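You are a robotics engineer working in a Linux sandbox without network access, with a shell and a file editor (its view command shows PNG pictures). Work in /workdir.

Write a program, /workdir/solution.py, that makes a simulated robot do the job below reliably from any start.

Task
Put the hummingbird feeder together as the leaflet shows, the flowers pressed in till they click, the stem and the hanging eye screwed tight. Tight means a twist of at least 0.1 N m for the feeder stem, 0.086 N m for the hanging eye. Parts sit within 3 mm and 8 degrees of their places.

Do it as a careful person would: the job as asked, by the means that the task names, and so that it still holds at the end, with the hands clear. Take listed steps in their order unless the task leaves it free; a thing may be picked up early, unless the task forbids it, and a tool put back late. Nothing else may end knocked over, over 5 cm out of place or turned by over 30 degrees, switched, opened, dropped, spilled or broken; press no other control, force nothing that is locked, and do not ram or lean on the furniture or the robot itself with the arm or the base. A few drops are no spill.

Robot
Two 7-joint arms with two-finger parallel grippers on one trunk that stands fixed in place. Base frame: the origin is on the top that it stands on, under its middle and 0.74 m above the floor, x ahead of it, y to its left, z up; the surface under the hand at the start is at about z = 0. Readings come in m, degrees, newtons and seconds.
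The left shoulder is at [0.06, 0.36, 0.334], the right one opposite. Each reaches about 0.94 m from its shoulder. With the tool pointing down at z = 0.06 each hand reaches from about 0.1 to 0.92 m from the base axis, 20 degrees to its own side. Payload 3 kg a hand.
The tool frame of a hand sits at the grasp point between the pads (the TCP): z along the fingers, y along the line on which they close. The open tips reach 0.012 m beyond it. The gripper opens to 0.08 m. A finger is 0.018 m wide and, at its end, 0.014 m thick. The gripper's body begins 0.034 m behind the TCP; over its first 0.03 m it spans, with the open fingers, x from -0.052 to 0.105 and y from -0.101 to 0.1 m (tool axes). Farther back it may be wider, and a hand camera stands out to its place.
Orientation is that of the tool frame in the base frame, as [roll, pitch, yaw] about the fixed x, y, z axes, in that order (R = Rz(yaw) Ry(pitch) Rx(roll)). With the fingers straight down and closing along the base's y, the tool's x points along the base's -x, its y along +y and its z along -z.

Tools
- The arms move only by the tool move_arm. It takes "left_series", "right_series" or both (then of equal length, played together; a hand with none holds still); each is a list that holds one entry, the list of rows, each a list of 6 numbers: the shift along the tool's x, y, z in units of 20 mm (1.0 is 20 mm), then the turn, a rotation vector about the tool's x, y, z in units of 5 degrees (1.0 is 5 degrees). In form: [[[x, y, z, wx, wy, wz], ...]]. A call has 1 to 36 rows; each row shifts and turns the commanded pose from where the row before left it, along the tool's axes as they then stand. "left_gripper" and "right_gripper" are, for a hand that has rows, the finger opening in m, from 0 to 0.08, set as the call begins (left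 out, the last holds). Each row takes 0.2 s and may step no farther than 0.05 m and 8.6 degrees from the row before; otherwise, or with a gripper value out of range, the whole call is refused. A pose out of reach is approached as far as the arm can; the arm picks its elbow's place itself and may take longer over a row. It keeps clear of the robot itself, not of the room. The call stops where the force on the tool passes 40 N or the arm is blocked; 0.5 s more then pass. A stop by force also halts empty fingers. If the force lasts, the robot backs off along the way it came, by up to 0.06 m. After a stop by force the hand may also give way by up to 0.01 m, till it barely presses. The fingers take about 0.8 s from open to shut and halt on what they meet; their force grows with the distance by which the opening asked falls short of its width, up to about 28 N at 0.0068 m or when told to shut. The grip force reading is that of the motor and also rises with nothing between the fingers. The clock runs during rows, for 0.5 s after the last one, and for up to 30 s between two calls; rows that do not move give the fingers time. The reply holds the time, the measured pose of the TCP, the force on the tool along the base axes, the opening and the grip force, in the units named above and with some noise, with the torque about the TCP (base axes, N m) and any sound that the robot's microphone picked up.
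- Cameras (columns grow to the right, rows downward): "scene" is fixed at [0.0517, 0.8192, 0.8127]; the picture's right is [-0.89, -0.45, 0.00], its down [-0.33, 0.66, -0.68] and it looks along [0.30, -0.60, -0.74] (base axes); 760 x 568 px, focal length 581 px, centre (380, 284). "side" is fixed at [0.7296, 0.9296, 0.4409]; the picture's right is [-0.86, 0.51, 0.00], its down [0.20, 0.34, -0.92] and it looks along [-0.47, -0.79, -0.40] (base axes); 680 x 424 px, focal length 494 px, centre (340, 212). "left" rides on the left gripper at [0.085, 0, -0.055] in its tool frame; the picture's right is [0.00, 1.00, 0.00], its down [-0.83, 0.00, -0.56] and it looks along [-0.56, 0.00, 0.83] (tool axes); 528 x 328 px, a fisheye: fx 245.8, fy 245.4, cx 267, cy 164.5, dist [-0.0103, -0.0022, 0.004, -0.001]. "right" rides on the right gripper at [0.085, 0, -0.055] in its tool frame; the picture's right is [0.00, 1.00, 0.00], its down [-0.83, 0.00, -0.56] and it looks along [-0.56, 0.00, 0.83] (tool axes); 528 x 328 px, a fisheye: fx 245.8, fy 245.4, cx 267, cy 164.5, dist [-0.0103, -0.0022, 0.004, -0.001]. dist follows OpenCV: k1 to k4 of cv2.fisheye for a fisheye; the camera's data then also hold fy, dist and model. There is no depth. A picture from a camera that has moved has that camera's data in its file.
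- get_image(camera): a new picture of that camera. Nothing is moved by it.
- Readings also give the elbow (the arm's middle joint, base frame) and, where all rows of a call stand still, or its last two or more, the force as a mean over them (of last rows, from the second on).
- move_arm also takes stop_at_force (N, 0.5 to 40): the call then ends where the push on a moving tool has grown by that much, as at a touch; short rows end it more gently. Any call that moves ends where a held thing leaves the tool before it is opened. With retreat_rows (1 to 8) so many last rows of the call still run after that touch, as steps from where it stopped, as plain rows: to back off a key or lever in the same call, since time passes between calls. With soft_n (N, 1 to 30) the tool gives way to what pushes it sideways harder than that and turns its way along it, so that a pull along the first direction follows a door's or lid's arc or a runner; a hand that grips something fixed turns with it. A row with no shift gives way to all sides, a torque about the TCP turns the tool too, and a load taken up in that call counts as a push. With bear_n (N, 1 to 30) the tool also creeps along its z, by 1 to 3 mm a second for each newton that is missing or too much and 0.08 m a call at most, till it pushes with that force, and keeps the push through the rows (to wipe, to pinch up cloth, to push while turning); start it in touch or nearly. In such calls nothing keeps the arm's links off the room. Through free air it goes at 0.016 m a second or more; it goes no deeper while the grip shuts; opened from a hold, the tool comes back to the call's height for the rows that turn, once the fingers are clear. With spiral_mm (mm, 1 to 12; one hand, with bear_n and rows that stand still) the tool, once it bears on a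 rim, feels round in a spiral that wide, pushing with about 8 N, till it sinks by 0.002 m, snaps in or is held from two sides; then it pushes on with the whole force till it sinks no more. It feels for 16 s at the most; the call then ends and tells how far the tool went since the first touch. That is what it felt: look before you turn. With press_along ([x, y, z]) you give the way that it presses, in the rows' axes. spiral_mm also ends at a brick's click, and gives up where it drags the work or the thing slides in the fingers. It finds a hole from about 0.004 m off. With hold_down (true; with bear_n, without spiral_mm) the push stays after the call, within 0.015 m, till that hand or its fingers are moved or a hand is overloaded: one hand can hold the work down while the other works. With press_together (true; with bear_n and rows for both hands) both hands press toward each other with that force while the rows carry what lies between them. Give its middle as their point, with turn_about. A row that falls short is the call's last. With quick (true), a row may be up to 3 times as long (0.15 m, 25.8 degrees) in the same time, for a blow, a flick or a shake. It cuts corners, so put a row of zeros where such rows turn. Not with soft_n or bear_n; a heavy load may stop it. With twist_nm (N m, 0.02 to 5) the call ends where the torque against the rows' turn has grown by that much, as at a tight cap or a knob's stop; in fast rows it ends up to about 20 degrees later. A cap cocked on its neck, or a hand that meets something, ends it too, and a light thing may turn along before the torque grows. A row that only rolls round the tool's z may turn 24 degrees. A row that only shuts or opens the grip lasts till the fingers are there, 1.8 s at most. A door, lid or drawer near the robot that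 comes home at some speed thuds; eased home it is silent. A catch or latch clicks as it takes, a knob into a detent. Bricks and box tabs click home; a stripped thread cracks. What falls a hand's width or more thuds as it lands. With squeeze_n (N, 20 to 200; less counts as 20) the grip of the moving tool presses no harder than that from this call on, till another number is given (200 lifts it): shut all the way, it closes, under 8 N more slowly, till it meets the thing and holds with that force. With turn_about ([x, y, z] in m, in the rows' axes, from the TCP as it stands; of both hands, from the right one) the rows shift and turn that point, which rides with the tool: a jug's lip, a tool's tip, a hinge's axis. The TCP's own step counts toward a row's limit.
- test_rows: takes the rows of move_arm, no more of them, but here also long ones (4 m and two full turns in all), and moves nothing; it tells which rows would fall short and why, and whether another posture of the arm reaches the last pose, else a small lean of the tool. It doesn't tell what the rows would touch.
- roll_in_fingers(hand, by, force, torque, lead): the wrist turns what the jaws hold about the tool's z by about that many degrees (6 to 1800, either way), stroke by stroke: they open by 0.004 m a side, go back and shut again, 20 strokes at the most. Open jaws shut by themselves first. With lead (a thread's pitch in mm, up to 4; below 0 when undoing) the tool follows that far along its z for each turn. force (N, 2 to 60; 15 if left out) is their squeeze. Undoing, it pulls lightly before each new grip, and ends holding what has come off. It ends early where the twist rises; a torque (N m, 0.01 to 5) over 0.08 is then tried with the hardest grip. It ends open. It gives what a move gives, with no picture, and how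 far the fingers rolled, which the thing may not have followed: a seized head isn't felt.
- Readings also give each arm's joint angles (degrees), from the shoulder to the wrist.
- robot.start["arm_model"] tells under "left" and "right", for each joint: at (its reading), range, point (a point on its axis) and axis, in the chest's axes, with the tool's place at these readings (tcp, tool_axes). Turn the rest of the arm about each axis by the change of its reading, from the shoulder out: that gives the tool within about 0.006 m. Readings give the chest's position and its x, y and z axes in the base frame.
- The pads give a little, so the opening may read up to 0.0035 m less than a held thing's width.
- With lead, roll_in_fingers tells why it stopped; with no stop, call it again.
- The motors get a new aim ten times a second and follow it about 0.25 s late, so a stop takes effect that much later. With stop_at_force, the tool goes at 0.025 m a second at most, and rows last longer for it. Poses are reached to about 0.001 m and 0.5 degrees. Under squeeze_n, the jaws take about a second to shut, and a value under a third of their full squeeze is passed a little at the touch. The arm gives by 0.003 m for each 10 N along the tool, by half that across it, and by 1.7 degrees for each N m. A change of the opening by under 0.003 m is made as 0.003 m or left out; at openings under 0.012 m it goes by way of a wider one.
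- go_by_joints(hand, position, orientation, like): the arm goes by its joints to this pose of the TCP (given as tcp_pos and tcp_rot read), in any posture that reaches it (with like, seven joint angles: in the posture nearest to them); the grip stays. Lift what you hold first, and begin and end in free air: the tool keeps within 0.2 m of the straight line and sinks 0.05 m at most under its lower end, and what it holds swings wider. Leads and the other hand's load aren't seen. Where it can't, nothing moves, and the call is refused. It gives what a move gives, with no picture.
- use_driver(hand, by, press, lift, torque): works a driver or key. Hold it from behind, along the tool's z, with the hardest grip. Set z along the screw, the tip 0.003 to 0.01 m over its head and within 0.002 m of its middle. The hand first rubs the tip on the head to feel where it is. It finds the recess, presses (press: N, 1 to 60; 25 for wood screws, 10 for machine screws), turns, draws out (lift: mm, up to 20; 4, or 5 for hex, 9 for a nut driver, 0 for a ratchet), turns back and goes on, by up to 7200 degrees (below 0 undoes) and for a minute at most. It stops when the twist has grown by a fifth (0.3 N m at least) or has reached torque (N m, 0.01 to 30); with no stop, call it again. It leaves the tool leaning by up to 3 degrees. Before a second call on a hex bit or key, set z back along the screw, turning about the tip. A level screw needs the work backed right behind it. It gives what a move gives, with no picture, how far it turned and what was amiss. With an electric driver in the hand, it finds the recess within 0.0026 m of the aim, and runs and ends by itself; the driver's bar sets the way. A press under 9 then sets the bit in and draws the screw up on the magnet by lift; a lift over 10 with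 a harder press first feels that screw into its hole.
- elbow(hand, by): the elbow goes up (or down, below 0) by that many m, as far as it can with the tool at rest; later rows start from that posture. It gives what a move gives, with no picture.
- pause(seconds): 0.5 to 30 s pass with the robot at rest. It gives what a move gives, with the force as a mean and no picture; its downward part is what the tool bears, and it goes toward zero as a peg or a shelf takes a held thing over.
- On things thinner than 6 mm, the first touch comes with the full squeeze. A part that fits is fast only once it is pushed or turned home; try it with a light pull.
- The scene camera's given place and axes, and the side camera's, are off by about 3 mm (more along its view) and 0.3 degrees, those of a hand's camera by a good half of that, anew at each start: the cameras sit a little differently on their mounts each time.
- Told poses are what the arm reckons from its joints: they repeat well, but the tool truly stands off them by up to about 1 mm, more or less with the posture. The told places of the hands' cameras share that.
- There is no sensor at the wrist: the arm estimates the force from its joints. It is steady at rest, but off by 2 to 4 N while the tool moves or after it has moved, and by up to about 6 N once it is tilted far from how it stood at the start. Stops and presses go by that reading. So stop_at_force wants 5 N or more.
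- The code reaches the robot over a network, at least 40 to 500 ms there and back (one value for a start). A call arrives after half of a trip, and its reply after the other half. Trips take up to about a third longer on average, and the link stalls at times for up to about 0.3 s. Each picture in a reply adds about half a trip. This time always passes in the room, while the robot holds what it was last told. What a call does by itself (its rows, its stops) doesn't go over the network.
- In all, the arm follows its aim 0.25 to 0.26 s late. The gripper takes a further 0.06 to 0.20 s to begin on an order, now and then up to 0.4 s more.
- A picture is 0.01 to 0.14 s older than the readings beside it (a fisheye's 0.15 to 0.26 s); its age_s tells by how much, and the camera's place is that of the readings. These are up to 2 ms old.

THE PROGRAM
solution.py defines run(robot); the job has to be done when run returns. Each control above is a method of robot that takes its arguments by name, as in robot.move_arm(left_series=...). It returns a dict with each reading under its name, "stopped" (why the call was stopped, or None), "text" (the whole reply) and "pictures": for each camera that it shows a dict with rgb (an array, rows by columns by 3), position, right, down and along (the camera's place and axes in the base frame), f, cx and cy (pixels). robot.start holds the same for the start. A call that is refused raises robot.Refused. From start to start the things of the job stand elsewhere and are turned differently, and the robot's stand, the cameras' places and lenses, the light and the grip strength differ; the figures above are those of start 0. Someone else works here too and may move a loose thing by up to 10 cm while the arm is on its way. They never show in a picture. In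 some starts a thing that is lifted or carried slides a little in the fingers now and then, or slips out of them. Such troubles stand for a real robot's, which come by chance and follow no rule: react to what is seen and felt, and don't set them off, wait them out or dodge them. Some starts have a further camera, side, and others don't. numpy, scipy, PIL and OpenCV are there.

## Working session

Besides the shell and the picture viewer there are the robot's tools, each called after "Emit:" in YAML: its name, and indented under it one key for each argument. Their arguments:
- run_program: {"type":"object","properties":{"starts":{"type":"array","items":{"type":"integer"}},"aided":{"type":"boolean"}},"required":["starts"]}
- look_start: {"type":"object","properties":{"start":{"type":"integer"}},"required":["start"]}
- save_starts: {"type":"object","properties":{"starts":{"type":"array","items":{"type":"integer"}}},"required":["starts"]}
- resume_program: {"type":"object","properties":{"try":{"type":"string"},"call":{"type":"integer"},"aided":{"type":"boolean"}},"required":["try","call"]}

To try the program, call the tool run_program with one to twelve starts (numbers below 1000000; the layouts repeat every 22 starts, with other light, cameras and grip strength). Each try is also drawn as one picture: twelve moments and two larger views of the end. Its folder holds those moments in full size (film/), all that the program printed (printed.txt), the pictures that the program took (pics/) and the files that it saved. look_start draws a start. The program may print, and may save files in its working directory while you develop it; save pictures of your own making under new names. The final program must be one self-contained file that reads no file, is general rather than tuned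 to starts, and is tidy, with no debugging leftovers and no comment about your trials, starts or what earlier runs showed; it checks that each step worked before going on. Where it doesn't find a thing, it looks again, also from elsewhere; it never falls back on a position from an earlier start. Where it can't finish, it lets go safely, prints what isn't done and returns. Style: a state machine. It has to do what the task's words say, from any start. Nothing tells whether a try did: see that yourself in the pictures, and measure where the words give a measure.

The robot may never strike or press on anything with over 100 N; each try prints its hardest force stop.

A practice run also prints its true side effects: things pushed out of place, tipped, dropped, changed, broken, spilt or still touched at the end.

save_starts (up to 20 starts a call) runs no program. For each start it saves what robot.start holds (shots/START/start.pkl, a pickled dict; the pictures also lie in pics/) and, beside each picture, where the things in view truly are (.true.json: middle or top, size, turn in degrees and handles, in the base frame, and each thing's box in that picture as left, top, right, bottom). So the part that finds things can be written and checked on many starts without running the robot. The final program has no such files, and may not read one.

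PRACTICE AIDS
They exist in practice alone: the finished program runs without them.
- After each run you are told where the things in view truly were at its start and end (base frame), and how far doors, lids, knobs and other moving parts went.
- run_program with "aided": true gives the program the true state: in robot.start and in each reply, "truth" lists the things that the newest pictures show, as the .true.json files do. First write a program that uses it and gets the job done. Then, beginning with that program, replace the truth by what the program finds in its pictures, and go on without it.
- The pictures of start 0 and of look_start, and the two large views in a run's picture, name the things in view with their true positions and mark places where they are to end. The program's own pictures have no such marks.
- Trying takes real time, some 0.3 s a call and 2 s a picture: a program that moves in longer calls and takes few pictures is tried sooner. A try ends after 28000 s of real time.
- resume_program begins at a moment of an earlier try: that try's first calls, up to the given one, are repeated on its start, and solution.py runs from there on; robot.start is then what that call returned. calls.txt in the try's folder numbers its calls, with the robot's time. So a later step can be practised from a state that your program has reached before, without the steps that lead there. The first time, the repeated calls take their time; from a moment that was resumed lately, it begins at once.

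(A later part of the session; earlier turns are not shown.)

Emit:
run_program:
  starts: [386,396,378,384,388,393,383,385,389,390,395,394]

```text
start 386: the program ran to its end; ended at 1749 s after 1265 calls; force stops 0; side effects: none; picture: runs/044_start386/film.png
truly, at the start (base frame, m): feeder basin middle [0.353, -0.25, 0.032], turned -2.0 degrees; feeder cover middle [0.213, -0.01, 0.011], turned 29.0 degrees; perch middle [0.466, -0.508, 0.014], turned 101.0 degrees; perch middle [0.295, -0.709, 0.009], turned -135.0 degrees; perch middle [0.119, -0.461, 0.009], turned 75.0 degrees; perch middle [0.185, -0.377, 0.009], turned -54.0 degrees; rain guard middle [0.448, 0.003, 0.024], turned -87.0 degrees; bead middle [0.471, 0.235, 0.009], turned 145.0 degrees; ant moat middle [0.31, 0.169, 0.015], turned -127.0 degrees; feeding flower middle [0.361, -0.112, 0.012], turned -118.0 degrees; feeding flower middle [0.502, -0.465, 0.012], turned 73.0 degrees; feeding flower middle [0.223, -0.545, 0.014], turned -122.0 degrees; feeding flower middle [0.172, -0.636, 0.012], turned -114.0 degrees; feeder stem middle [0.408, -0.468, 0.081], turned -90.0 degrees; hanging eye middle [0.422, 0.177, 0.012], turned -166.0 degrees; leaflet middle [0.657, -0.205, 0.133], turned -89.0 degrees
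truly, at the end (base frame, m): feeder basin middle [0.355, -0.256, 0.032], turned -3.0 degrees; feeder cover middle [0.355, -0.256, 0.045], turned 88.0 degrees; perch middle [0.459, -0.261, 0.028], turned -3.0 degrees; perch middle [0.36, -0.153, 0.028], turned 87.0 degrees; perch middle [0.252, -0.251, 0.028], turned 177.0 degrees; perch middle [0.351, -0.36, 0.028], turned -93.0 degrees; rain guard middle [0.356, -0.256, 0.126], turned -161.0 degrees; bead middle [0.356, -0.257, 0.159], turned 106.0 degrees; ant moat middle [0.355, -0.257, 0.183], turned 143.0 degrees; feeding flower middle [0.408, -0.258, 0.044], turned -152.0 degrees; feeding flower middle [0.357, -0.203, 0.044], turned 95.0 degrees; feeding flower middle [0.353, -0.309, 0.044], turned -161.0 degrees; feeding flower middle [0.302, -0.254, 0.044], turned -52.0 degrees; feeder stem middle [0.355, -0.256, 0.131], turned 120.0 degrees; hanging eye middle [0.355, -0.256, 0.218], turned 159.0 degrees; drying block middle [0.335, -0.505, 0.013], turned -90.0 degrees
seated 14 t 1749 cpu 178 ['403 choose: no perch is to be seen'] 1

start 396: the program ran to its end; ended at 2154 s after 1708 calls; force stops 0; side effects: none; picture: runs/044_start396/film.png
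truly, at the start (base frame, m): feeder basin middle [0.214, 0.117, 0.032], turned -170.0 degrees; feeder cover middle [0.22, 0.371, 0.011], turned -176.0 degrees; perch middle [0.338, -0.113, 0.026], turned -90.0 degrees; perch middle [0.484, -0.134, 0.009], turned -71.0 degrees; perch middle [0.408, -0.378, 0.009], turned -153.0 degrees; perch middle [0.342, -0.37, 0.014], turned 53.0 degrees; rain guard middle [0.411, 0.348, 0.024], turned -76.0 degrees; bead middle [0.464, 0.543, 0.009], turned 73.0 degrees; ant moat middle [0.287, 0.542, 0.015], turned -139.0 degrees; feeding flower middle [0.447, 0.06, 0.012], turned 130.0 degrees; feeding flower middle [0.176, -0.184, 0.012], turned 155.0 degrees; feeding flower middle [0.169, -0.317, 0.012], turned -168.0 degrees; feeding flower middle [0.424, -0.007, 0.012], turned -10.0 degrees; feeder stem middle [0.408, -0.168, 0.081], turned -90.0 degrees; hanging eye middle [0.567, 0.463, 0.012], turned 135.0 degrees; leaflet middle [0.631, 0.031, 0.133], turned -91.0 degrees
truly, at the end (base frame, m): feeder basin middle [0.19, 0.176, 0.032], turned -170.0 degrees; feeder cover middle [0.19, 0.177, 0.045], turned -172.0 degrees; perch middle [0.208, 0.074, 0.028], turned -80.0 degrees; perch middle [0.172, 0.279, 0.028], turned 100.0 degrees; perch middle [0.088, 0.159, 0.028], turned -170.0 degrees; perch middle [0.292, 0.194, 0.028], turned 10.0 degrees; rain guard middle [0.19, 0.177, 0.126], turned -95.0 degrees; bead middle [0.191, 0.176, 0.159], turned -49.0 degrees; ant moat middle [0.19, 0.177, 0.183], turned 177.0 degrees; feeding flower middle [0.242, 0.184, 0.044], turned 99.0 degrees; feeding flower middle [0.137, 0.169, 0.044], turned -120.0 degrees; feeding flower middle [0.182, 0.229, 0.044], turned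 -111.0 degrees; feeding flower middle [0.197, 0.124, 0.044], turned -71.0 degrees; feeder stem middle [0.19, 0.176, 0.131], turned 93.0 degrees; hanging eye middle [0.19, 0.176, 0.218], turned 129.0 degrees
seated 14 t 2154 cpu 185 ['569 choose: no feeding flower is to be seen', '973 insert: the bead does not go into its place', '1073 insert: the bead does not go into its place', '1185 insert: the bead does not go into its place', '1628 screw: the hand has no room to turn the hanging eye'] 5

start 378: the program ran to its end; ended at 1631 s after 970 calls; force stops 0; side effects: none; picture: runs/044_start378/film.png
truly, at the start (base frame, m): feeder basin middle [0.34, 0.201, 0.032], turned -91.0 degrees; feeder cover middle [0.114, 0.521, 0.011], turned -167.0 degrees; perch middle [0.515, -0.002, 0.009], turned 67.0 degrees; perch middle [0.376, -0.284, 0.009], turned 108.0 degrees; perch middle [0.542, -0.219, 0.009], turned -48.0 degrees; perch middle [0.192, -0.082, 0.009], turned 88.0 degrees; rain guard middle [0.404, 0.436, 0.024], turned -15.0 degrees; bead middle [0.177, 0.648, 0.009], turned -60.0 degrees; ant moat middle [0.351, 0.674, 0.015], turned 59.0 degrees; feeding flower middle [0.195, -0.19, 0.012], turned -155.0 degrees; feeding flower middle [0.296, 0.054, 0.012], turned -153.0 degrees; feeding flower middle [0.413, 0.057, 0.012], turned -141.0 degrees; feeding flower middle [0.483, -0.111, 0.012], turned -125.0 degrees; feeder stem middle [0.408, -0.068, 0.081], turned -90.0 degrees; hanging eye middle [0.484, 0.57, 0.012], turned -27.0 degrees; leaflet middle [0.675, 0.182, 0.133], turned -92.0 degrees
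truly, at the end (base frame, m): feeder basin middle [0.336, 0.204, 0.032], turned -90.0 degrees; feeder cover middle [0.336, 0.204, 0.045], turned 89.0 degrees; perch middle [0.439, 0.204, 0.028], turned 0.0 degrees; perch middle [0.336, 0.308, 0.028], turned 90.0 degrees; perch middle [0.232, 0.205, 0.028], turned 180.0 degrees; perch middle [0.335, 0.1, 0.028], turned -90.0 degrees; rain guard middle [0.336, 0.204, 0.126], turned -53.0 degrees; bead middle [0.336, 0.204, 0.159], turned -158.0 degrees; ant moat middle [0.336, 0.204, 0.183], turned -26.0 degrees; feeding flower middle [0.337, 0.257, 0.044], turned -41.0 degrees; feeding flower middle [0.389, 0.203, 0.044], turned 167.0 degrees; feeding flower middle [0.335, 0.151, 0.044], turned 173.0 degrees; feeding flower middle [0.283, 0.205, 0.044], turned 111.0 degrees; feeder stem middle [0.336, 0.204, 0.131], turned 31.0 degrees; hanging eye middle [0.336, 0.204, 0.218], turned -170.0 degrees; short herb box middle [0.407, -0.887, 0.086], turned -90.0 degrees
seated 14 t 1631 cpu 99 [] 0

start 384: the program ran to its end; ended at 1597 s after 1075 calls; force stops 0; side effects: none; picture: runs/044_start384/film.png
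truly, at the start (base frame, m): feeder basin middle [0.256, -0.116, 0.032], turned 174.0 degrees; feeder cover middle [0.164, 0.112, 0.011], turned 93.0 degrees; perch middle [0.251, -0.555, 0.009], turned -168.0 degrees; perch middle [0.529, -0.189, 0.009], turned -46.0 degrees; perch middle [0.204, -0.637, 0.009], turned -169.0 degrees; perch middle [0.194, -0.465, 0.009], turned -138.0 degrees; rain guard middle [0.542, 0.146, 0.024], turned 90.0 degrees; bead middle [0.408, 0.236, 0.009], turned -109.0 degrees; ant moat middle [0.247, 0.384, 0.015], turned -131.0 degrees; feeding flower middle [0.52, -0.109, 0.012], turned 62.0 degrees; feeding flower middle [0.431, -0.101, 0.012], turned 51.0 degrees; feeding flower middle [0.194, -0.368, 0.012], turned 60.0 degrees; feeding flower middle [0.264, -0.266, 0.012], turned 76.0 degrees; feeder stem middle [0.446, -0.37, 0.081], turned -96.0 degrees; hanging eye middle [0.47, 0.002, 0.012], turned -123.0 degrees; drying block middle [0.369, -0.399, 0.013], turned -96.0 degrees
truly, at the end (base frame, m): feeder basin middle [0.263, -0.13, 0.032], turned 174.0 degrees; feeder cover middle [0.263, -0.13, 0.045], turned 83.0 degrees; perch middle [0.251, -0.233, 0.028], turned -96.0 degrees; perch middle [0.16, -0.118, 0.028], turned 174.0 degrees; perch middle [0.366, -0.141, 0.028], turned -6.0 degrees; perch middle [0.274, -0.027, 0.028], turned 84.0 degrees; rain guard middle [0.263, -0.129, 0.126], turned -13.0 degrees; bead middle [0.262, -0.129, 0.159], turned -125.0 degrees; ant moat middle [0.262, -0.129, 0.183], turned -87.0 degrees; feeding flower middle [0.21, -0.124, 0.044], turned 4.0 degrees; feeding flower middle [0.315, -0.136, 0.044], turned 45.0 degrees; feeding flower middle [0.257, -0.183, 0.044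], turned 93.0 degrees; feeding flower middle [0.269, -0.077, 0.044], turned 15.0 degrees; feeder stem middle [0.263, -0.13, 0.131], turned -66.0 degrees; hanging eye middle [0.263, -0.13, 0.218], turned 173.0 degrees; drying block middle [0.369, -0.399, 0.013], turned -96.0 degrees
seated 14 t 1596 cpu 133 ['218 put_down: the right arm has no way for its next move', '219 put_down: the right arm has no way for its next move'] 2

start 388: the program ran to its end; ended at 1570 s after 1089 calls; force stops 0; side effects: none; picture: runs/044_start388/film.png
truly, at the start (base frame, m): feeder basin middle [0.449, -0.106, 0.032], turned -2.0 degrees; feeder cover middle [0.169, 0.123, 0.011], turned -14.0 degrees; perch middle [0.185, -0.057, 0.009], turned -11.0 degrees; perch middle [0.112, -0.176, 0.009], turned 100.0 degrees; perch middle [0.294, -0.296, 0.009], turned 20.0 degrees; perch middle [0.394, -0.601, 0.014], turned 138.0 degrees; rain guard middle [0.54, 0.192, 0.024], turned 11.0 degrees; bead middle [0.406, 0.063, 0.009], turned 27.0 degrees; ant moat middle [0.376, 0.15, 0.015], turned -111.0 degrees; feeding flower middle [0.282, -0.176, 0.012], turned 141.0 degrees; feeding flower middle [0.234, -0.573, 0.012], turned 156.0 degrees; feeding flower middle [0.581, -0.534, 0.012], turned -130.0 degrees; feeding flower middle [0.383, -0.254, 0.012], turned -37.0 degrees; feeder stem middle [0.531, -0.376, 0.081], turned -90.0 degrees; hanging eye middle [0.191, 0.32, 0.012], turned 0.0 degrees; drying block middle [0.459, -0.413, 0.013], turned -90.0 degrees
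truly, at the end (base frame, m): feeder basin middle [0.438, -0.121, 0.032], turned -2.0 degrees; feeder cover middle [0.439, -0.121, 0.045], turned -2.0 degrees; perch middle [0.442, -0.018, 0.028], turned 88.0 degrees; perch middle [0.335, -0.118, 0.028], turned 178.0 degrees; perch middle [0.542, -0.124, 0.028], turned -2.0 degrees; perch middle [0.435, -0.225, 0.028], turned -92.0 degrees; rain guard middle [0.439, -0.121, 0.126], turned -106.0 degrees; bead middle [0.438, -0.122, 0.159], turned 10.0 degrees; ant moat middle [0.438, -0.122, 0.183], turned -157.0 degrees; feeding flower middle [0.386, -0.119, 0.044], turned 169.0 degrees; feeding flower middle [0.44, -0.068, 0.044], turned -102.0 degrees; feeding flower middle [0.492, -0.123, 0.044], turned 169.0 degrees; feeding flower middle [0.437, -0.174, 0.044], turned -3.0 degrees; feeder stem middle [0.438, -0.121, 0.131], turned 21.0 degrees; hanging eye middle [0.438, -0.121, 0.218], turned -176.0 degrees; drying block middle [0.459, -0.413, 0.013], turned -90.0 degrees
seated 14 t 1570 cpu 145 [] 0

start 393: the program ran to its end; ended at 1824 s after 1123 calls; force stops 0; side effects: none; picture: runs/044_start393/film.png
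truly, at the start (base frame, m): feeder basin middle [0.347, 0.038, 0.032], turned -89.0 degrees; feeder cover middle [0.289, 0.337, 0.011], turned -75.0 degrees; perch middle [0.096, -0.198, 0.009], turned 180.0 degrees; perch middle [0.419, -0.442, 0.009], turned -64.0 degrees; perch middle [0.115, -0.078, 0.009], turned -56.0 degrees; perch middle [0.186, -0.437, 0.009], turned -159.0 degrees; rain guard middle [0.51, 0.316, 0.024], turned -100.0 degrees; bead middle [0.386, 0.208, 0.009], turned -16.0 degrees; ant moat middle [0.312, 0.485, 0.015], turned -74.0 degrees; feeding flower middle [0.473, -0.238, 0.012], turned -118.0 degrees; feeding flower middle [0.54, -0.064, 0.012], turned -48.0 degrees; feeding flower middle [0.456, -0.135, 0.012], turned -77.0 degrees; feeding flower middle [0.196, -0.261, 0.012], turned 25.0 degrees; feeder stem middle [0.406, -0.205, 0.081], turned -90.0 degrees; hanging eye middle [0.388, 0.483, 0.012], turned -72.0 degrees; leaflet middle [0.679, -0.044, 0.133], turned -89.0 degrees
truly, at the end (base frame, m): feeder basin middle [0.343, 0.023, 0.032], turned -89.0 degrees; feeder cover middle [0.343, 0.023, 0.045], turned 1.0 degrees; perch middle [0.447, 0.024, 0.028], turned 1.0 degrees; perch middle [0.239, 0.021, 0.028], turned -179.0 degrees; perch middle [0.342, 0.126, 0.028], turned 91.0 degrees; perch middle [0.344, -0.081, 0.028], turned -89.0 degrees; rain guard middle [0.343, 0.022, 0.126], turned -103.0 degrees; bead middle [0.342, 0.023, 0.159], turned 168.0 degrees; ant moat middle [0.343, 0.022, 0.183], turned -152.0 degrees; feeding flower middle [0.396, 0.023, 0.044], turned -108.0 degrees; feeding flower middle [0.29, 0.022, 0.044], turned 131.0 degrees; feeding flower middle [0.344, -0.03, 0.044],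 turned -159.0 degrees; feeding flower middle [0.342, 0.076, 0.044], turned 82.0 degrees; feeder stem middle [0.343, 0.023, 0.131], turned -66.0 degrees; hanging eye middle [0.343, 0.023, 0.218], turned -176.0 degrees
seated 14 t 1824 cpu 148 ['421 inspect: the feeding flower cannot be made out'] 1

start 383: the program ran to its end; ended at 1343 s after 1018 calls; force stops 2, the hardest at 49 N; side effects: none; picture: runs/044_start383/film.png
truly, at the start (base frame, m): feeder basin middle [0.327, 0.212, 0.032], turned -87.0 degrees; feeder cover middle [0.24, 0.486, 0.011], turned 105.0 degrees; perch middle [0.482, 0.029, 0.009], turned -41.0 degrees; perch middle [0.121, 0.161, 0.009], turned 128.0 degrees; perch middle [0.244, 0.068, 0.009], turned 1.0 degrees; perch middle [0.531, -0.16, 0.009], turned -127.0 degrees; rain guard middle [0.462, 0.437, 0.024], turned -90.0 degrees; bead middle [0.234, 0.631, 0.009], turned -13.0 degrees; ant moat middle [0.407, 0.572, 0.015], turned -153.0 degrees; feeding flower middle [0.179, -0.243, 0.012], turned -114.0 degrees; feeding flower middle [0.517, 0.105, 0.012], turned -86.0 degrees; feeding flower middle [0.22, -0.145, 0.012], turned -77.0 degrees; feeding flower middle [0.28, -0.266, 0.012], turned 19.0 degrees; feeder stem middle [0.408, -0.068, 0.081], turned -90.0 degrees; hanging eye middle [0.477, 0.263, 0.012], turned 133.0 degrees; leaflet middle [0.656, 0.172, 0.133], turned -89.0 degrees
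truly, at the end (base frame, m): feeder basin middle [0.33, 0.223, 0.032], turned -87.0 degrees; feeder cover middle [0.33, 0.223, 0.045], turned 4.0 degrees; perch middle [0.324, 0.327, 0.028], turned 93.0 degrees; perch middle [0.336, 0.12, 0.028], turned -87.0 degrees; perch middle [0.433, 0.229, 0.028], turned 3.0 degrees; perch middle [0.226, 0.218, 0.028], turned -177.0 degrees; rain guard middle [0.329, 0.224, 0.126], turned -180.0 degrees; bead middle [0.33, 0.224, 0.159], turned -91.0 degrees; ant moat middle [0.33, 0.224, 0.183], turned 132.0 degrees; feeding flower middle [0.326, 0.276, 0.044], turned -156.0 degrees; feeding flower middle [0.383, 0.227, 0.044], turned -46.0 degrees; feeding flower middle [0.334, 0.17, 0.044], turned -96.0 degrees; feeding flower middle [0.277, 0.219, 0.044], turned -123.0 degrees; feeder stem middle [0.33, 0.223, 0.131], turned 44.0 degrees; hanging eye middle [0.33, 0.223, 0.218], turned -151.0 degrees; short herb box middle [0.407, -0.887, 0.086], turned -90.0 degrees
seated 14 t 1343 cpu 109 [] 0

start 385: the program ran to its end; ended at 1636 s after 1132 calls; force stops 1, the hardest at 42 N; side effects: none; picture: runs/044_start385/film.png
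truly, at the start (base frame, m): feeder basin middle [0.258, -0.216, 0.032], turned 2.0 degrees; feeder cover middle [0.182, 0.037, 0.011], turned -46.0 degrees; perch middle [0.462, -0.216, 0.009], turned 56.0 degrees; perch middle [0.239, -0.503, 0.026], turned -42.0 degrees; perch middle [0.559, -0.49, 0.009], turned 47.0 degrees; perch middle [0.474, -0.422, 0.009], turned -125.0 degrees; rain guard middle [0.429, 0.072, 0.024], turned -83.0 degrees; bead middle [0.418, -0.09, 0.009], turned 71.0 degrees; ant moat middle [0.395, 0.318, 0.015], turned 160.0 degrees; feeding flower middle [0.344, -0.672, 0.012], turned 102.0 degrees; feeding flower middle [0.482, -0.326, 0.012], turned -137.0 degrees; feeding flower middle [0.173, -0.543, 0.012], turned 168.0 degrees; feeding flower middle [0.21, -0.592, 0.012], turned -83.0 degrees; feeder stem middle [0.408, -0.468, 0.081], turned -90.0 degrees; hanging eye middle [0.435, 0.24, 0.012], turned 50.0 degrees; leaflet middle [0.674, -0.24, 0.133], turned -90.0 degrees
truly, at the end (base frame, m): feeder basin middle [0.304, -0.177, 0.032], turned 2.0 degrees; feeder cover middle [0.303, -0.177, 0.045], turned -89.0 degrees; perch middle [0.3, -0.074, 0.028], turned 92.0 degrees; perch middle [0.407, -0.173, 0.028], turned 2.0 degrees; perch middle [0.2, -0.181, 0.028], turned -178.0 degrees; perch middle [0.307, -0.281, 0.028], turned -88.0 degrees; rain guard middle [0.304, -0.177, 0.126], turned -109.0 degrees; bead middle [0.304, -0.177, 0.159], turned 85.0 degrees; ant moat middle [0.304, -0.177, 0.183], turned 158.0 degrees; feeding flower middle [0.305, -0.23, 0.044], turned -159.0 degrees; feeding flower middle [0.356, -0.176, 0.044], turned -88.0 degrees; feeding flower middle [0.302, -0.124, 0.044], turned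 -99.0 degrees; feeding flower middle [0.25, -0.179, 0.044], turned -47.0 degrees; feeder stem middle [0.304, -0.177, 0.131], turned 7.0 degrees; hanging eye middle [0.304, -0.177, 0.218], turned 162.0 degrees; drying block middle [0.336, -0.505, 0.013], turned -90.0 degrees
seated 14 t 1636 cpu 162 ['121 fetch: the perch has left the fingers'] 1

start 389: the program ran to its end; ended at 1375 s after 946 calls; force stops 0; side effects: none; picture: runs/044_start389/film.png
truly, at the start (base frame, m): feeder basin middle [0.326, 0.204, 0.032], turned -92.0 degrees; feeder cover middle [0.258, 0.441, 0.011], turned -102.0 degrees; perch middle [0.131, 0.133, 0.009], turned -62.0 degrees; perch middle [0.512, -0.037, 0.009], turned 52.0 degrees; perch middle [0.48, 0.11, 0.009], turned -76.0 degrees; perch middle [0.289, -0.314, 0.009], turned -85.0 degrees; rain guard middle [0.666, 0.555, 0.024], turned -27.0 degrees; bead middle [0.399, 0.529, 0.009], turned -49.0 degrees; ant moat middle [0.327, 0.635, 0.015], turned 78.0 degrees; feeding flower middle [0.216, 0.0, 0.012], turned 111.0 degrees; feeding flower middle [0.334, 0.055, 0.012], turned -137.0 degrees; feeding flower middle [0.183, -0.137, 0.012], turned -3.0 degrees; feeding flower middle [0.206, -0.252, 0.012], turned 156.0 degrees; feeder stem middle [0.408, -0.068, 0.081], turned -90.0 degrees; hanging eye middle [0.527, 0.294, 0.012], turned 79.0 degrees; leaflet middle [0.666, 0.173, 0.133], turned -90.0 degrees
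truly, at the end (base frame, m): feeder basin middle [0.329, 0.214, 0.032], turned -92.0 degrees; feeder cover middle [0.329, 0.214, 0.045], turned 178.0 degrees; perch middle [0.325, 0.11, 0.028], turned -92.0 degrees; perch middle [0.225, 0.218, 0.028], turned 178.0 degrees; perch middle [0.432, 0.21, 0.028], turned -2.0 degrees; perch middle [0.332, 0.318, 0.028], turned 88.0 degrees; rain guard middle [0.329, 0.215, 0.126], turned -172.0 degrees; bead middle [0.329, 0.215, 0.159], turned -112.0 degrees; ant moat middle [0.329, 0.214, 0.183], turned -9.0 degrees; feeding flower middle [0.382, 0.213, 0.044], turned 149.0 degrees; feeding flower middle [0.327, 0.162, 0.044], turned -162.0 degrees; feeding flower middle [0.331, 0.267, 0.044], turned 77.0 degrees; feeding flower middle [0.276, 0.216, 0.044], turned 168.0 degrees; feeder stem middle [0.329, 0.214, 0.131], turned -1.0 degrees; hanging eye middle [0.329, 0.214, 0.218], turned -160.0 degrees; short herb box middle [0.407, -0.887, 0.086], turned -90.0 degrees
seated 14 t 1375 cpu 95 [] 0

start 390: the program ran to its end; ended at 1931 s after 1188 calls; force stops 0; side effects: none; picture: runs/044_start390/film.png
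truly, at the start (base frame, m): feeder basin middle [0.29, 0.186, 0.032], turned 179.0 degrees; feeder cover middle [0.216, 0.419, 0.011], turned 76.0 degrees; perch middle [0.556, -0.169, 0.009], turned -34.0 degrees; perch middle [0.073, -0.203, 0.009], turned 88.0 degrees; perch middle [0.435, -0.215, 0.025], turned 118.0 degrees; perch middle [0.173, -0.182, 0.009], turned -62.0 degrees; rain guard middle [0.565, 0.416, 0.024], turned -85.0 degrees; bead middle [0.41, 0.573, 0.009], turned 55.0 degrees; ant moat middle [0.219, 0.585, 0.015], turned -153.0 degrees; feeding flower middle [0.456, -0.019, 0.012], turned 28.0 degrees; feeding flower middle [0.487, 0.102, 0.012], turned 117.0 degrees; feeding flower middle [0.407, 0.096, 0.012], turned -64.0 degrees; feeding flower middle [0.201, -0.078, 0.012], turned 58.0 degrees; feeder stem middle [0.408, -0.068, 0.081], turned -90.0 degrees; hanging eye middle [0.364, 0.491, 0.012], turned 28.0 degrees; leaflet middle [0.661, 0.101, 0.133], turned -86.0 degrees
truly, at the end (base frame, m): feeder basin middle [0.286, 0.187, 0.032], turned 179.0 degrees; feeder cover middle [0.286, 0.187, 0.045], turned 3.0 degrees; perch middle [0.183, 0.188, 0.028], turned 179.0 degrees; perch middle [0.288, 0.29, 0.028], turned 89.0 degrees; perch middle [0.285, 0.083, 0.028], turned -91.0 degrees; perch middle [0.39, 0.185, 0.028], turned -1.0 degrees; rain guard middle [0.287, 0.187, 0.126], turned 168.0 degrees; bead middle [0.286, 0.187, 0.159], turned -30.0 degrees; ant moat middle [0.286, 0.187, 0.183], turned 91.0 degrees; feeding flower middle [0.233, 0.184, 0.044], turned -89.0 degrees; feeding flower middle [0.339, 0.189, 0.044], turned 68.0 degrees; feeding flower middle [0.289, 0.134, 0.044], turned -101.0 degrees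; feeding flower middle [0.284, 0.24, 0.044], turned 82.0 degrees; feeder stem middle [0.286, 0.187, 0.131], turned 102.0 degrees; hanging eye middle [0.286, 0.187, 0.218], turned -151.0 degrees; short herb box middle [0.407, -0.887, 0.086], turned -90.0 degrees
seated 14 t 1931 cpu 185 ['413 insert: the feeding flower has left the fingers', '514 inspect: the feeding flower cannot be made out'] 2

start 395: the program ran to its end; ended at 1401 s after 980 calls; force stops 0; side effects: none; picture: runs/044_start395/film.png
truly, at the start (base frame, m): feeder basin middle [0.369, 0.214, 0.032], turned 159.0 degrees; feeder cover middle [0.22, 0.468, 0.011], turned -104.0 degrees; perch middle [0.464, -0.314, 0.009], turned 35.0 degrees; perch middle [0.185, -0.057, 0.009], turned 172.0 degrees; perch middle [0.117, -0.184, 0.009], turned 98.0 degrees; perch middle [0.146, 0.084, 0.009], turned -11.0 degrees; rain guard middle [0.594, 0.571, 0.024], turned -7.0 degrees; bead middle [0.353, 0.445, 0.009], turned -156.0 degrees; ant moat middle [0.12, 0.642, 0.015], turned -126.0 degrees; feeding flower middle [0.175, 0.195, 0.012], turned 94.0 degrees; feeding flower middle [0.504, -0.009, 0.012], turned 172.0 degrees; feeding flower middle [0.413, 0.068, 0.012], turned 179.0 degrees; feeding flower middle [0.299, -0.304, 0.012], turned -55.0 degrees; feeder stem middle [0.443, -0.068, 0.081], turned -90.0 degrees; hanging eye middle [0.327, 0.618, 0.012], turned -110.0 degrees; leaflet middle [0.676, 0.204, 0.133], turned -91.0 degrees
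truly, at the end (base frame, m): feeder basin middle [0.375, 0.238, 0.032], turned 158.0 degrees; feeder cover middle [0.375, 0.237, 0.045], turned -112.0 degrees; perch middle [0.413, 0.334, 0.028], turned 68.0 degrees; perch middle [0.336, 0.141, 0.028], turned -112.0 degrees; perch middle [0.279, 0.276, 0.028], turned 158.0 degrees; perch middle [0.471, 0.199, 0.028], turned -22.0 degrees; rain guard middle [0.374, 0.238, 0.126], turned -139.0 degrees; bead middle [0.375, 0.237, 0.159], turned 129.0 degrees; ant moat middle [0.375, 0.238, 0.183], turned 123.0 degrees; feeding flower middle [0.355, 0.188, 0.044], turned 17.0 degrees; feeding flower middle [0.395, 0.286, 0.044], turned -122.0 degrees; feeding flower middle [0.424, 0.217, 0.044], turned -153.0 degrees; feeding flower middle [0.326, 0.257, 0.044], turned 7.0 degrees; feeder stem middle [0.375, 0.238, 0.131], turned 42.0 degrees; hanging eye middle [0.375, 0.238, 0.218], turned -156.0 degrees; short herb box middle [0.407, -0.887, 0.086], turned -90.0 degrees
seated 14 t 1401 cpu 110 [] 0

start 394: the program ran to its end; ended at 1575 s after 1099 calls; force stops 0; side effects: none; picture: runs/044_start394/film.png
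truly, at the start (base frame, m): feeder basin middle [0.17, 0.174, 0.032], turned 84.0 degrees; feeder cover middle [0.335, 0.43, 0.011], turned -3.0 degrees; perch middle [0.18, -0.158, 0.009], turned -134.0 degrees; perch middle [0.362, -0.083, 0.026], turned -90.0 degrees; perch middle [0.512, 0.001, 0.009], turned -62.0 degrees; perch middle [0.135, -0.222, 0.009], turned 55.0 degrees; rain guard middle [0.446, 0.196, 0.024], turned 14.0 degrees; bead middle [0.499, 0.498, 0.009], turned -133.0 degrees; ant moat middle [0.452, 0.602, 0.015], turned -139.0 degrees; feeding flower middle [0.294, -0.303, 0.012], turned 54.0 degrees; feeding flower middle [0.427, 0.048, 0.012], turned -53.0 degrees; feeding flower middle [0.176, -0.004, 0.012], turned 37.0 degrees; feeding flower middle [0.474, -0.131, 0.012], turned 156.0 degrees; feeder stem middle [0.432, -0.07, 0.081], turned -90.0 degrees; hanging eye middle [0.469, 0.722, 0.012], turned -33.0 degrees; leaflet middle [0.661, 0.137, 0.133], turned -94.0 degrees
truly, at the end (base frame, m): feeder basin middle [0.225, 0.17, 0.032], turned 85.0 degrees; feeder cover middle [0.225, 0.17, 0.045], turned 88.0 degrees; perch middle [0.215, 0.067, 0.028], turned -98.0 degrees; perch middle [0.328, 0.161, 0.028], turned -5.0 degrees; perch middle [0.235, 0.273, 0.028], turned 85.0 degrees; perch middle [0.122, 0.18, 0.028], turned 175.0 degrees; rain guard middle [0.226, 0.17, 0.126], turned 28.0 degrees; bead middle [0.226, 0.17, 0.159], turned 169.0 degrees; ant moat middle [0.225, 0.17, 0.183], turned 123.0 degrees; feeding flower middle [0.172, 0.172, 0.044], turned 109.0 degrees; feeding flower middle [0.278, 0.168, 0.044], turned -32.0 degrees; feeding flower middle [0.223, 0.117, 0.044], turned -2.0 degrees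; feeding flower middle [0.227, 0.223, 0.044], turned 59.0 degrees; feeder stem middle [0.225, 0.17, 0.131], turned 75.0 degrees; hanging eye middle [0.225, 0.17, 0.218], turned -151.0 degrees; short herb box middle [0.407, -0.887, 0.086], turned -90.0 degrees
seated 14 t 1575 cpu 135 [] 0
```

```bash
cd /workdir; python tmp/chk.py 044; cat tmp/chk.py | head -40; grep -n "force" runs/044_start383/moves.txt | grep -v "stop_at_force': [0-9]*} \[[^]]*\] F \[[^]]*\] M \[[^]]*\] gap [0-9.]* [0-9.]*  *$" | cut -c1-220 | tail -30
```

```text
044_start378 {'snap': 4} extra screws 0 tests 0 insert calls [4, 4, 3]
044_start383 {'snap': 4} extra screws 0 tests 0 insert calls [28]
044_start384 {'snap': 4} extra screws 0 tests 0 insert calls [3]
044_start385 {'snap': 4} extra screws 0 tests 0 insert calls [4]
044_start386 {'snap': 4} extra screws 0 tests 0 insert calls []
044_start388 {'snap': 4} extra screws 0 tests 0 insert calls [8, 8, 6, 9]
044_start389 {'snap': 4} extra screws 0 tests 0 insert calls []
044_start390 {'snap': 4} extra screws 0 tests 0 insert calls [35, 4]
044_start393 {'snap': 4} extra screws 1 tests 0 insert calls [3]
044_start394 {'snap': 4} extra screws 0 tests 0 insert calls []
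044_start395 {'snap': 4} extra screws 0 tests 0 insert calls [6, 4]
044_start396 {'snap': 4} extra screws 0 tests 47 insert calls [4, 83, 83, 83]
import sys,re,glob
for d in sorted(glob.glob(f'/workdir/runs/{sys.argv[1]}_start*')):
    L=open(d+'/log.txt').read(); M=open(d+'/moves.txt').read()
    heard=re.findall(r"'heard': '([^']*)'",M); h={k:heard.count(k) for k in set(heard)}
    out=[d.split('/')[-1],h]
    T=[l for l in L.splitlines() if 'TRUE' in l]
    w=lambda a:(a+180)%360-180
    if T:
        for l in T:
            if 'engage' in l: out.append('off'+re.search(r'off (\[[^]]*\])',l)[1].replace('  ',' ')+' z'+l.split()[-1])
        es=[l for l in T if 'engage' in l]
        s0=float(re.search(r'stem-basin (\S+)',[l for l in es if 'eye-stem' not in l][-1])[1])
        sm=[float(re.search(r'stem-basin (\S+)',l)[1]) for l in T if 'eye-stem' not in l][-1]
        s1=float(re.search(r'stem-basin (\S+)',T[-1])[1]); out.append('stem over %.0f then %.0f'%(w(s0-sm),w(s0-s1)))
        if 'eye-stem' in T[-1]:
            e0=float(re.search(r'eye-stem (\S+)',es[-1])[1]); out.append('eye over %.0f'%w(e0-float(re.search(r'eye-stem (\S+)',T[-1])[1])))
    out.append('extra screws %d'%L.count('TIGHTEN -> SCREW')); out.append('tests %d'%L.count(' TEST '))
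    hops=[int(b)-int(a) for a,b in re.findall(r'\[(\d+) \d+s\] ALIGN -> INSERT.*\n(?:.*  fit.*\n)*\[(\d+) \d+s\] INSERT',L)]; out.append('insert calls %s'%[x for x in hops if x>2])
    print(*out)
589:548 move_arm right {'stop_at_force': 10, 'right_gripper': 0.0218} [329.3 212.7 186.8] F [-1.  -2.2  1.8] M [ 0.   -0.13 -0.03] gap 21.4 0.1  {'stops so far': '2, the hardest at 49 N'}
604:559 move_arm right {'stop_at_force': 10, 'right_gripper': 0.0218} [330.7 215.2 185.8] F [ 0.8 -0.5  2.4] M [-0.09  0.05  0.15] gap 22.1 0.0  {'stops so far': '2, the hardest at 49 N'}
619:570 move_arm right {'stop_at_force': 10, 'right_gripper': 0.0218} [330.6 216.7 185.5] F [-0.3 -0.2  4.4] M [-0.1   0.06  0.22] gap 22.1 0.1  {'stops so far': '2, the hardest at 49 N'}
634:581 move_arm right {'stop_at_force': 10, 'right_gripper': 0.0218} [331.3 218.4 184.8] F [-1.7 -0.9  2. ] M [-0.12 -0.16 -0.01] gap 21.8 0.0  {'stops so far': '2, the hardest at 49 N'}
649:592 move_arm right {'stop_at_force': 10, 'right_gripper': 0.0218} [331.9 220.2 183.7] F [-1.  -0.4  1.6] M [-0.11 -0.17  0.15] gap 22.1 0.0  {'stops so far': '2, the hardest at 49 N'}
670:606 move_arm right {'stop_at_force': 10, 'right_gripper': 0.0374} [357.8 217.8 148.2] F [-2.4  0.6  4.6] M [-0.14 -0.51  0.06] gap 37.9 0.0  {'stops so far': '2, the hardest at 49 N'}
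673:609 move_arm right {'stop_at_force': 10, 'right_gripper': 0.0374} [333.  219.8 128.6] F [-1.5 -0.1  4.1] M [-0.03 -0.41  0.03] gap 37.9 0.0  {'stops so far': '2, the hardest at 49 N'}
721:656 move_arm left {'stop_at_force': 10} [463.3 438.4  44.4] F [-0.6  0.   2. ] M [ 0.21 -0.05  0.08] gap 46.1 0.1  {'stops so far': '2, the hardest at 49 N'}
744:676 move_arm left {'stop_at_force': 10} [332.2 218.1 146.6] F [-0.3 -4.1  1.5] M [-0.04 -0.05 -0.07] gap 28.6 24.0 stopped in row 31 (left hand): the force on the tool changed by as muc {'stops so far': '2, the harde
768:704 move_arm left {'stop_at_force': 10} [233.6 631.3  16.5] F [-1.  -1.2  1.6] M [ 0.23 -0.14  0.04] gap 40.6 0.0  {'stops so far': '2, the hardest at 49 N'}
789:722 move_arm left {'stop_at_force': 10} [330.2 218.9 177. ] F [-0.9 -2.1  1.1] M [ 0.01 -0.08  0.05] gap 22.8 24.4  {'stops so far': '2, the hardest at 49 N'}
819:758 move_arm left {'stop_at_force': 10} [407.3 571.8  18.7] F [-1.8 -0.7  1.5] M [ 0.07 -0.28  0.17] gap 67.7 0.0  {'stops so far': '2, the hardest at 49 N'}
841:777 move_arm left {'stop_at_force': 10} [330.7 218.9 186.6] F [-0.4 -1.1  1.6] M [-0.1  -0.01  0.12] gap 50.9 24.3 stopped in row 13 (left hand): the force on the tool changed by as muc {'stops so far': '2, the harde
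868:808 move_arm right {'stop_at_force': 10} [483.7 257.9  15.4] F [-1.4 -1.8  3.2] M [ 0.17 -0.19 -0.09] gap 56.9 0.1  {'stops so far': '2, the hardest at 49 N'}
883:818 move_arm right {'stop_at_force': 8} [ 508.1 -119.2   18.4] F [-1.3  1.1  3.4] M [-0.18 -0.25  0.25] gap 39.1 23.9  {'stops so far': '2, the hardest at 49 N'}
903:836 move_arm left {'stop_at_force': 10} [ 502.  -138.2   21.6] F [-2.2 -1.9  1. ] M [-0.16 -0.17 -0.05] gap 39.8 0.0  {'stops so far': '2, the hardest at 49 N'}
917:848 move_arm right {'stop_at_force': 8, 'right_gripper': 0.0132} [498.4 -26.8 402.6] F [-0.7 -3.   3.1] M [-0.48 -0.01 -0.05] gap 13.2 0.0  {'stops so far': '2, the hardest at 49 N'}
920:852 move_arm right {'stop_at_force': 8, 'right_gripper': 0.0132} [499.2   1.1 391.6] F [-1.5 -3.   1.8] M [-0.27 -0.1  -0.1 ] gap 13.2 0.1  {'stops so far': '2, the hardest at 49 N'}
944:874 move_arm right {'stop_at_force': 10} [330.5 218.9 233.4] F [-0.1 -2.   2.5] M [-0.03  0.14  0.12] gap 5.0 23.9 stopped in row 5 (right hand): the force on the tool changed by as muc {'stops so far': '2, the harde
965:891 move_arm right {'stop_at_force': 10, 'right_gripper': 0.04} [329.5 219.5 246. ] F [-0.4 -1.4  0.9] M [ 0.02 -0.01 -0.05] gap 40.1 0.1  {'stops so far': '2, the hardest at 49 N'}
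968:894 move_arm right {'stop_at_force': 10, 'right_gripper': 0.04} [330.5 218.7 215.8] F [ 0.8 -0.9  2.7] M [-0.05 -0.12  0.19] gap 40.1 0.2  {'stops so far': '2, the hardest at 49 N'}
973:899 move_arm right {'stop_at_force': 10, 'right_gripper': 0.04} [329.9 219.9 215.9] F [-0.3 -1.9  1.5] M [ 0.16 -0.01  0.3 ] gap 40.1 0.0  {'stops so far': '2, the hardest at 49 N'}
988:910 move_arm right {'stop_at_force': 10, 'right_gripper': 0.04} [330.4 220.5 215.6] F [-0.8 -1.1  0.4] M [-0.17 -0.2   0.11] gap 39.8 0.2  {'stops so far': '2, the hardest at 49 N'}
1003:921 move_arm right {'stop_at_force': 10, 'right_gripper': 0.04} [329.7 220.3 214.4] F [-1.7 -1.9  2.9] M [-0.07 -0.08  0.04] gap 40.3 0.2  {'stops so far': '2, the hardest at 49 N'}
1018:932 move_arm right {'stop_at_force': 10, 'right_gripper': 0.04} [329.5 221.  214.1] F [-0.5 -1.   2.9] M [-0.03  0.04  0.11] gap 40.3 0.0  {'stops so far': '2, the hardest at 49 N'}
1033:943 move_arm right {'stop_at_force': 10, 'right_gripper': 0.04} [329.1 222.1 213.9] F [-0.7 -0.1  2.9] M [-0.05 -0.17  0.  ] gap 39.8 0.1  {'stops so far': '2, the hardest at 49 N'}
1048:954 move_arm right {'stop_at_force': 10, 'right_gripper': 0.04} [329.5 222.4 213.1] F [ 0.  -1.4  2. ] M [-0.02 -0.01  0.09] gap 40.3 0.0  {'stops so far': '2, the hardest at 49 N'}
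1063:965 move_arm right {'stop_at_force': 10, 'right_gripper': 0.04} [329.5 222.8 211.9] F [-0.5 -1.5  1.6] M [ 0.01 -0.13  0.11] gap 40.1 0.0  {'stops so far': '2, the hardest at 49 N'}
1083:978 move_arm right {'stop_at_force': 10, 'right_gripper': 0.04} [330.6 222.6 241.8] F [-2.2 -0.8  1.4] M [-0.09 -0.2   0.04] gap 39.6 0.2  {'stops so far': '2, the hardest at 49 N'}
1086:981 move_arm right {'stop_at_force': 10, 'right_gripper': 0.04} [330.5 223.1 211.6] F [-0.7 -1.3  2.5] M [-0.21  0.17  0.05] gap 39.6 0.1  {'stops so far': '2, the hardest at 49 N'}
```

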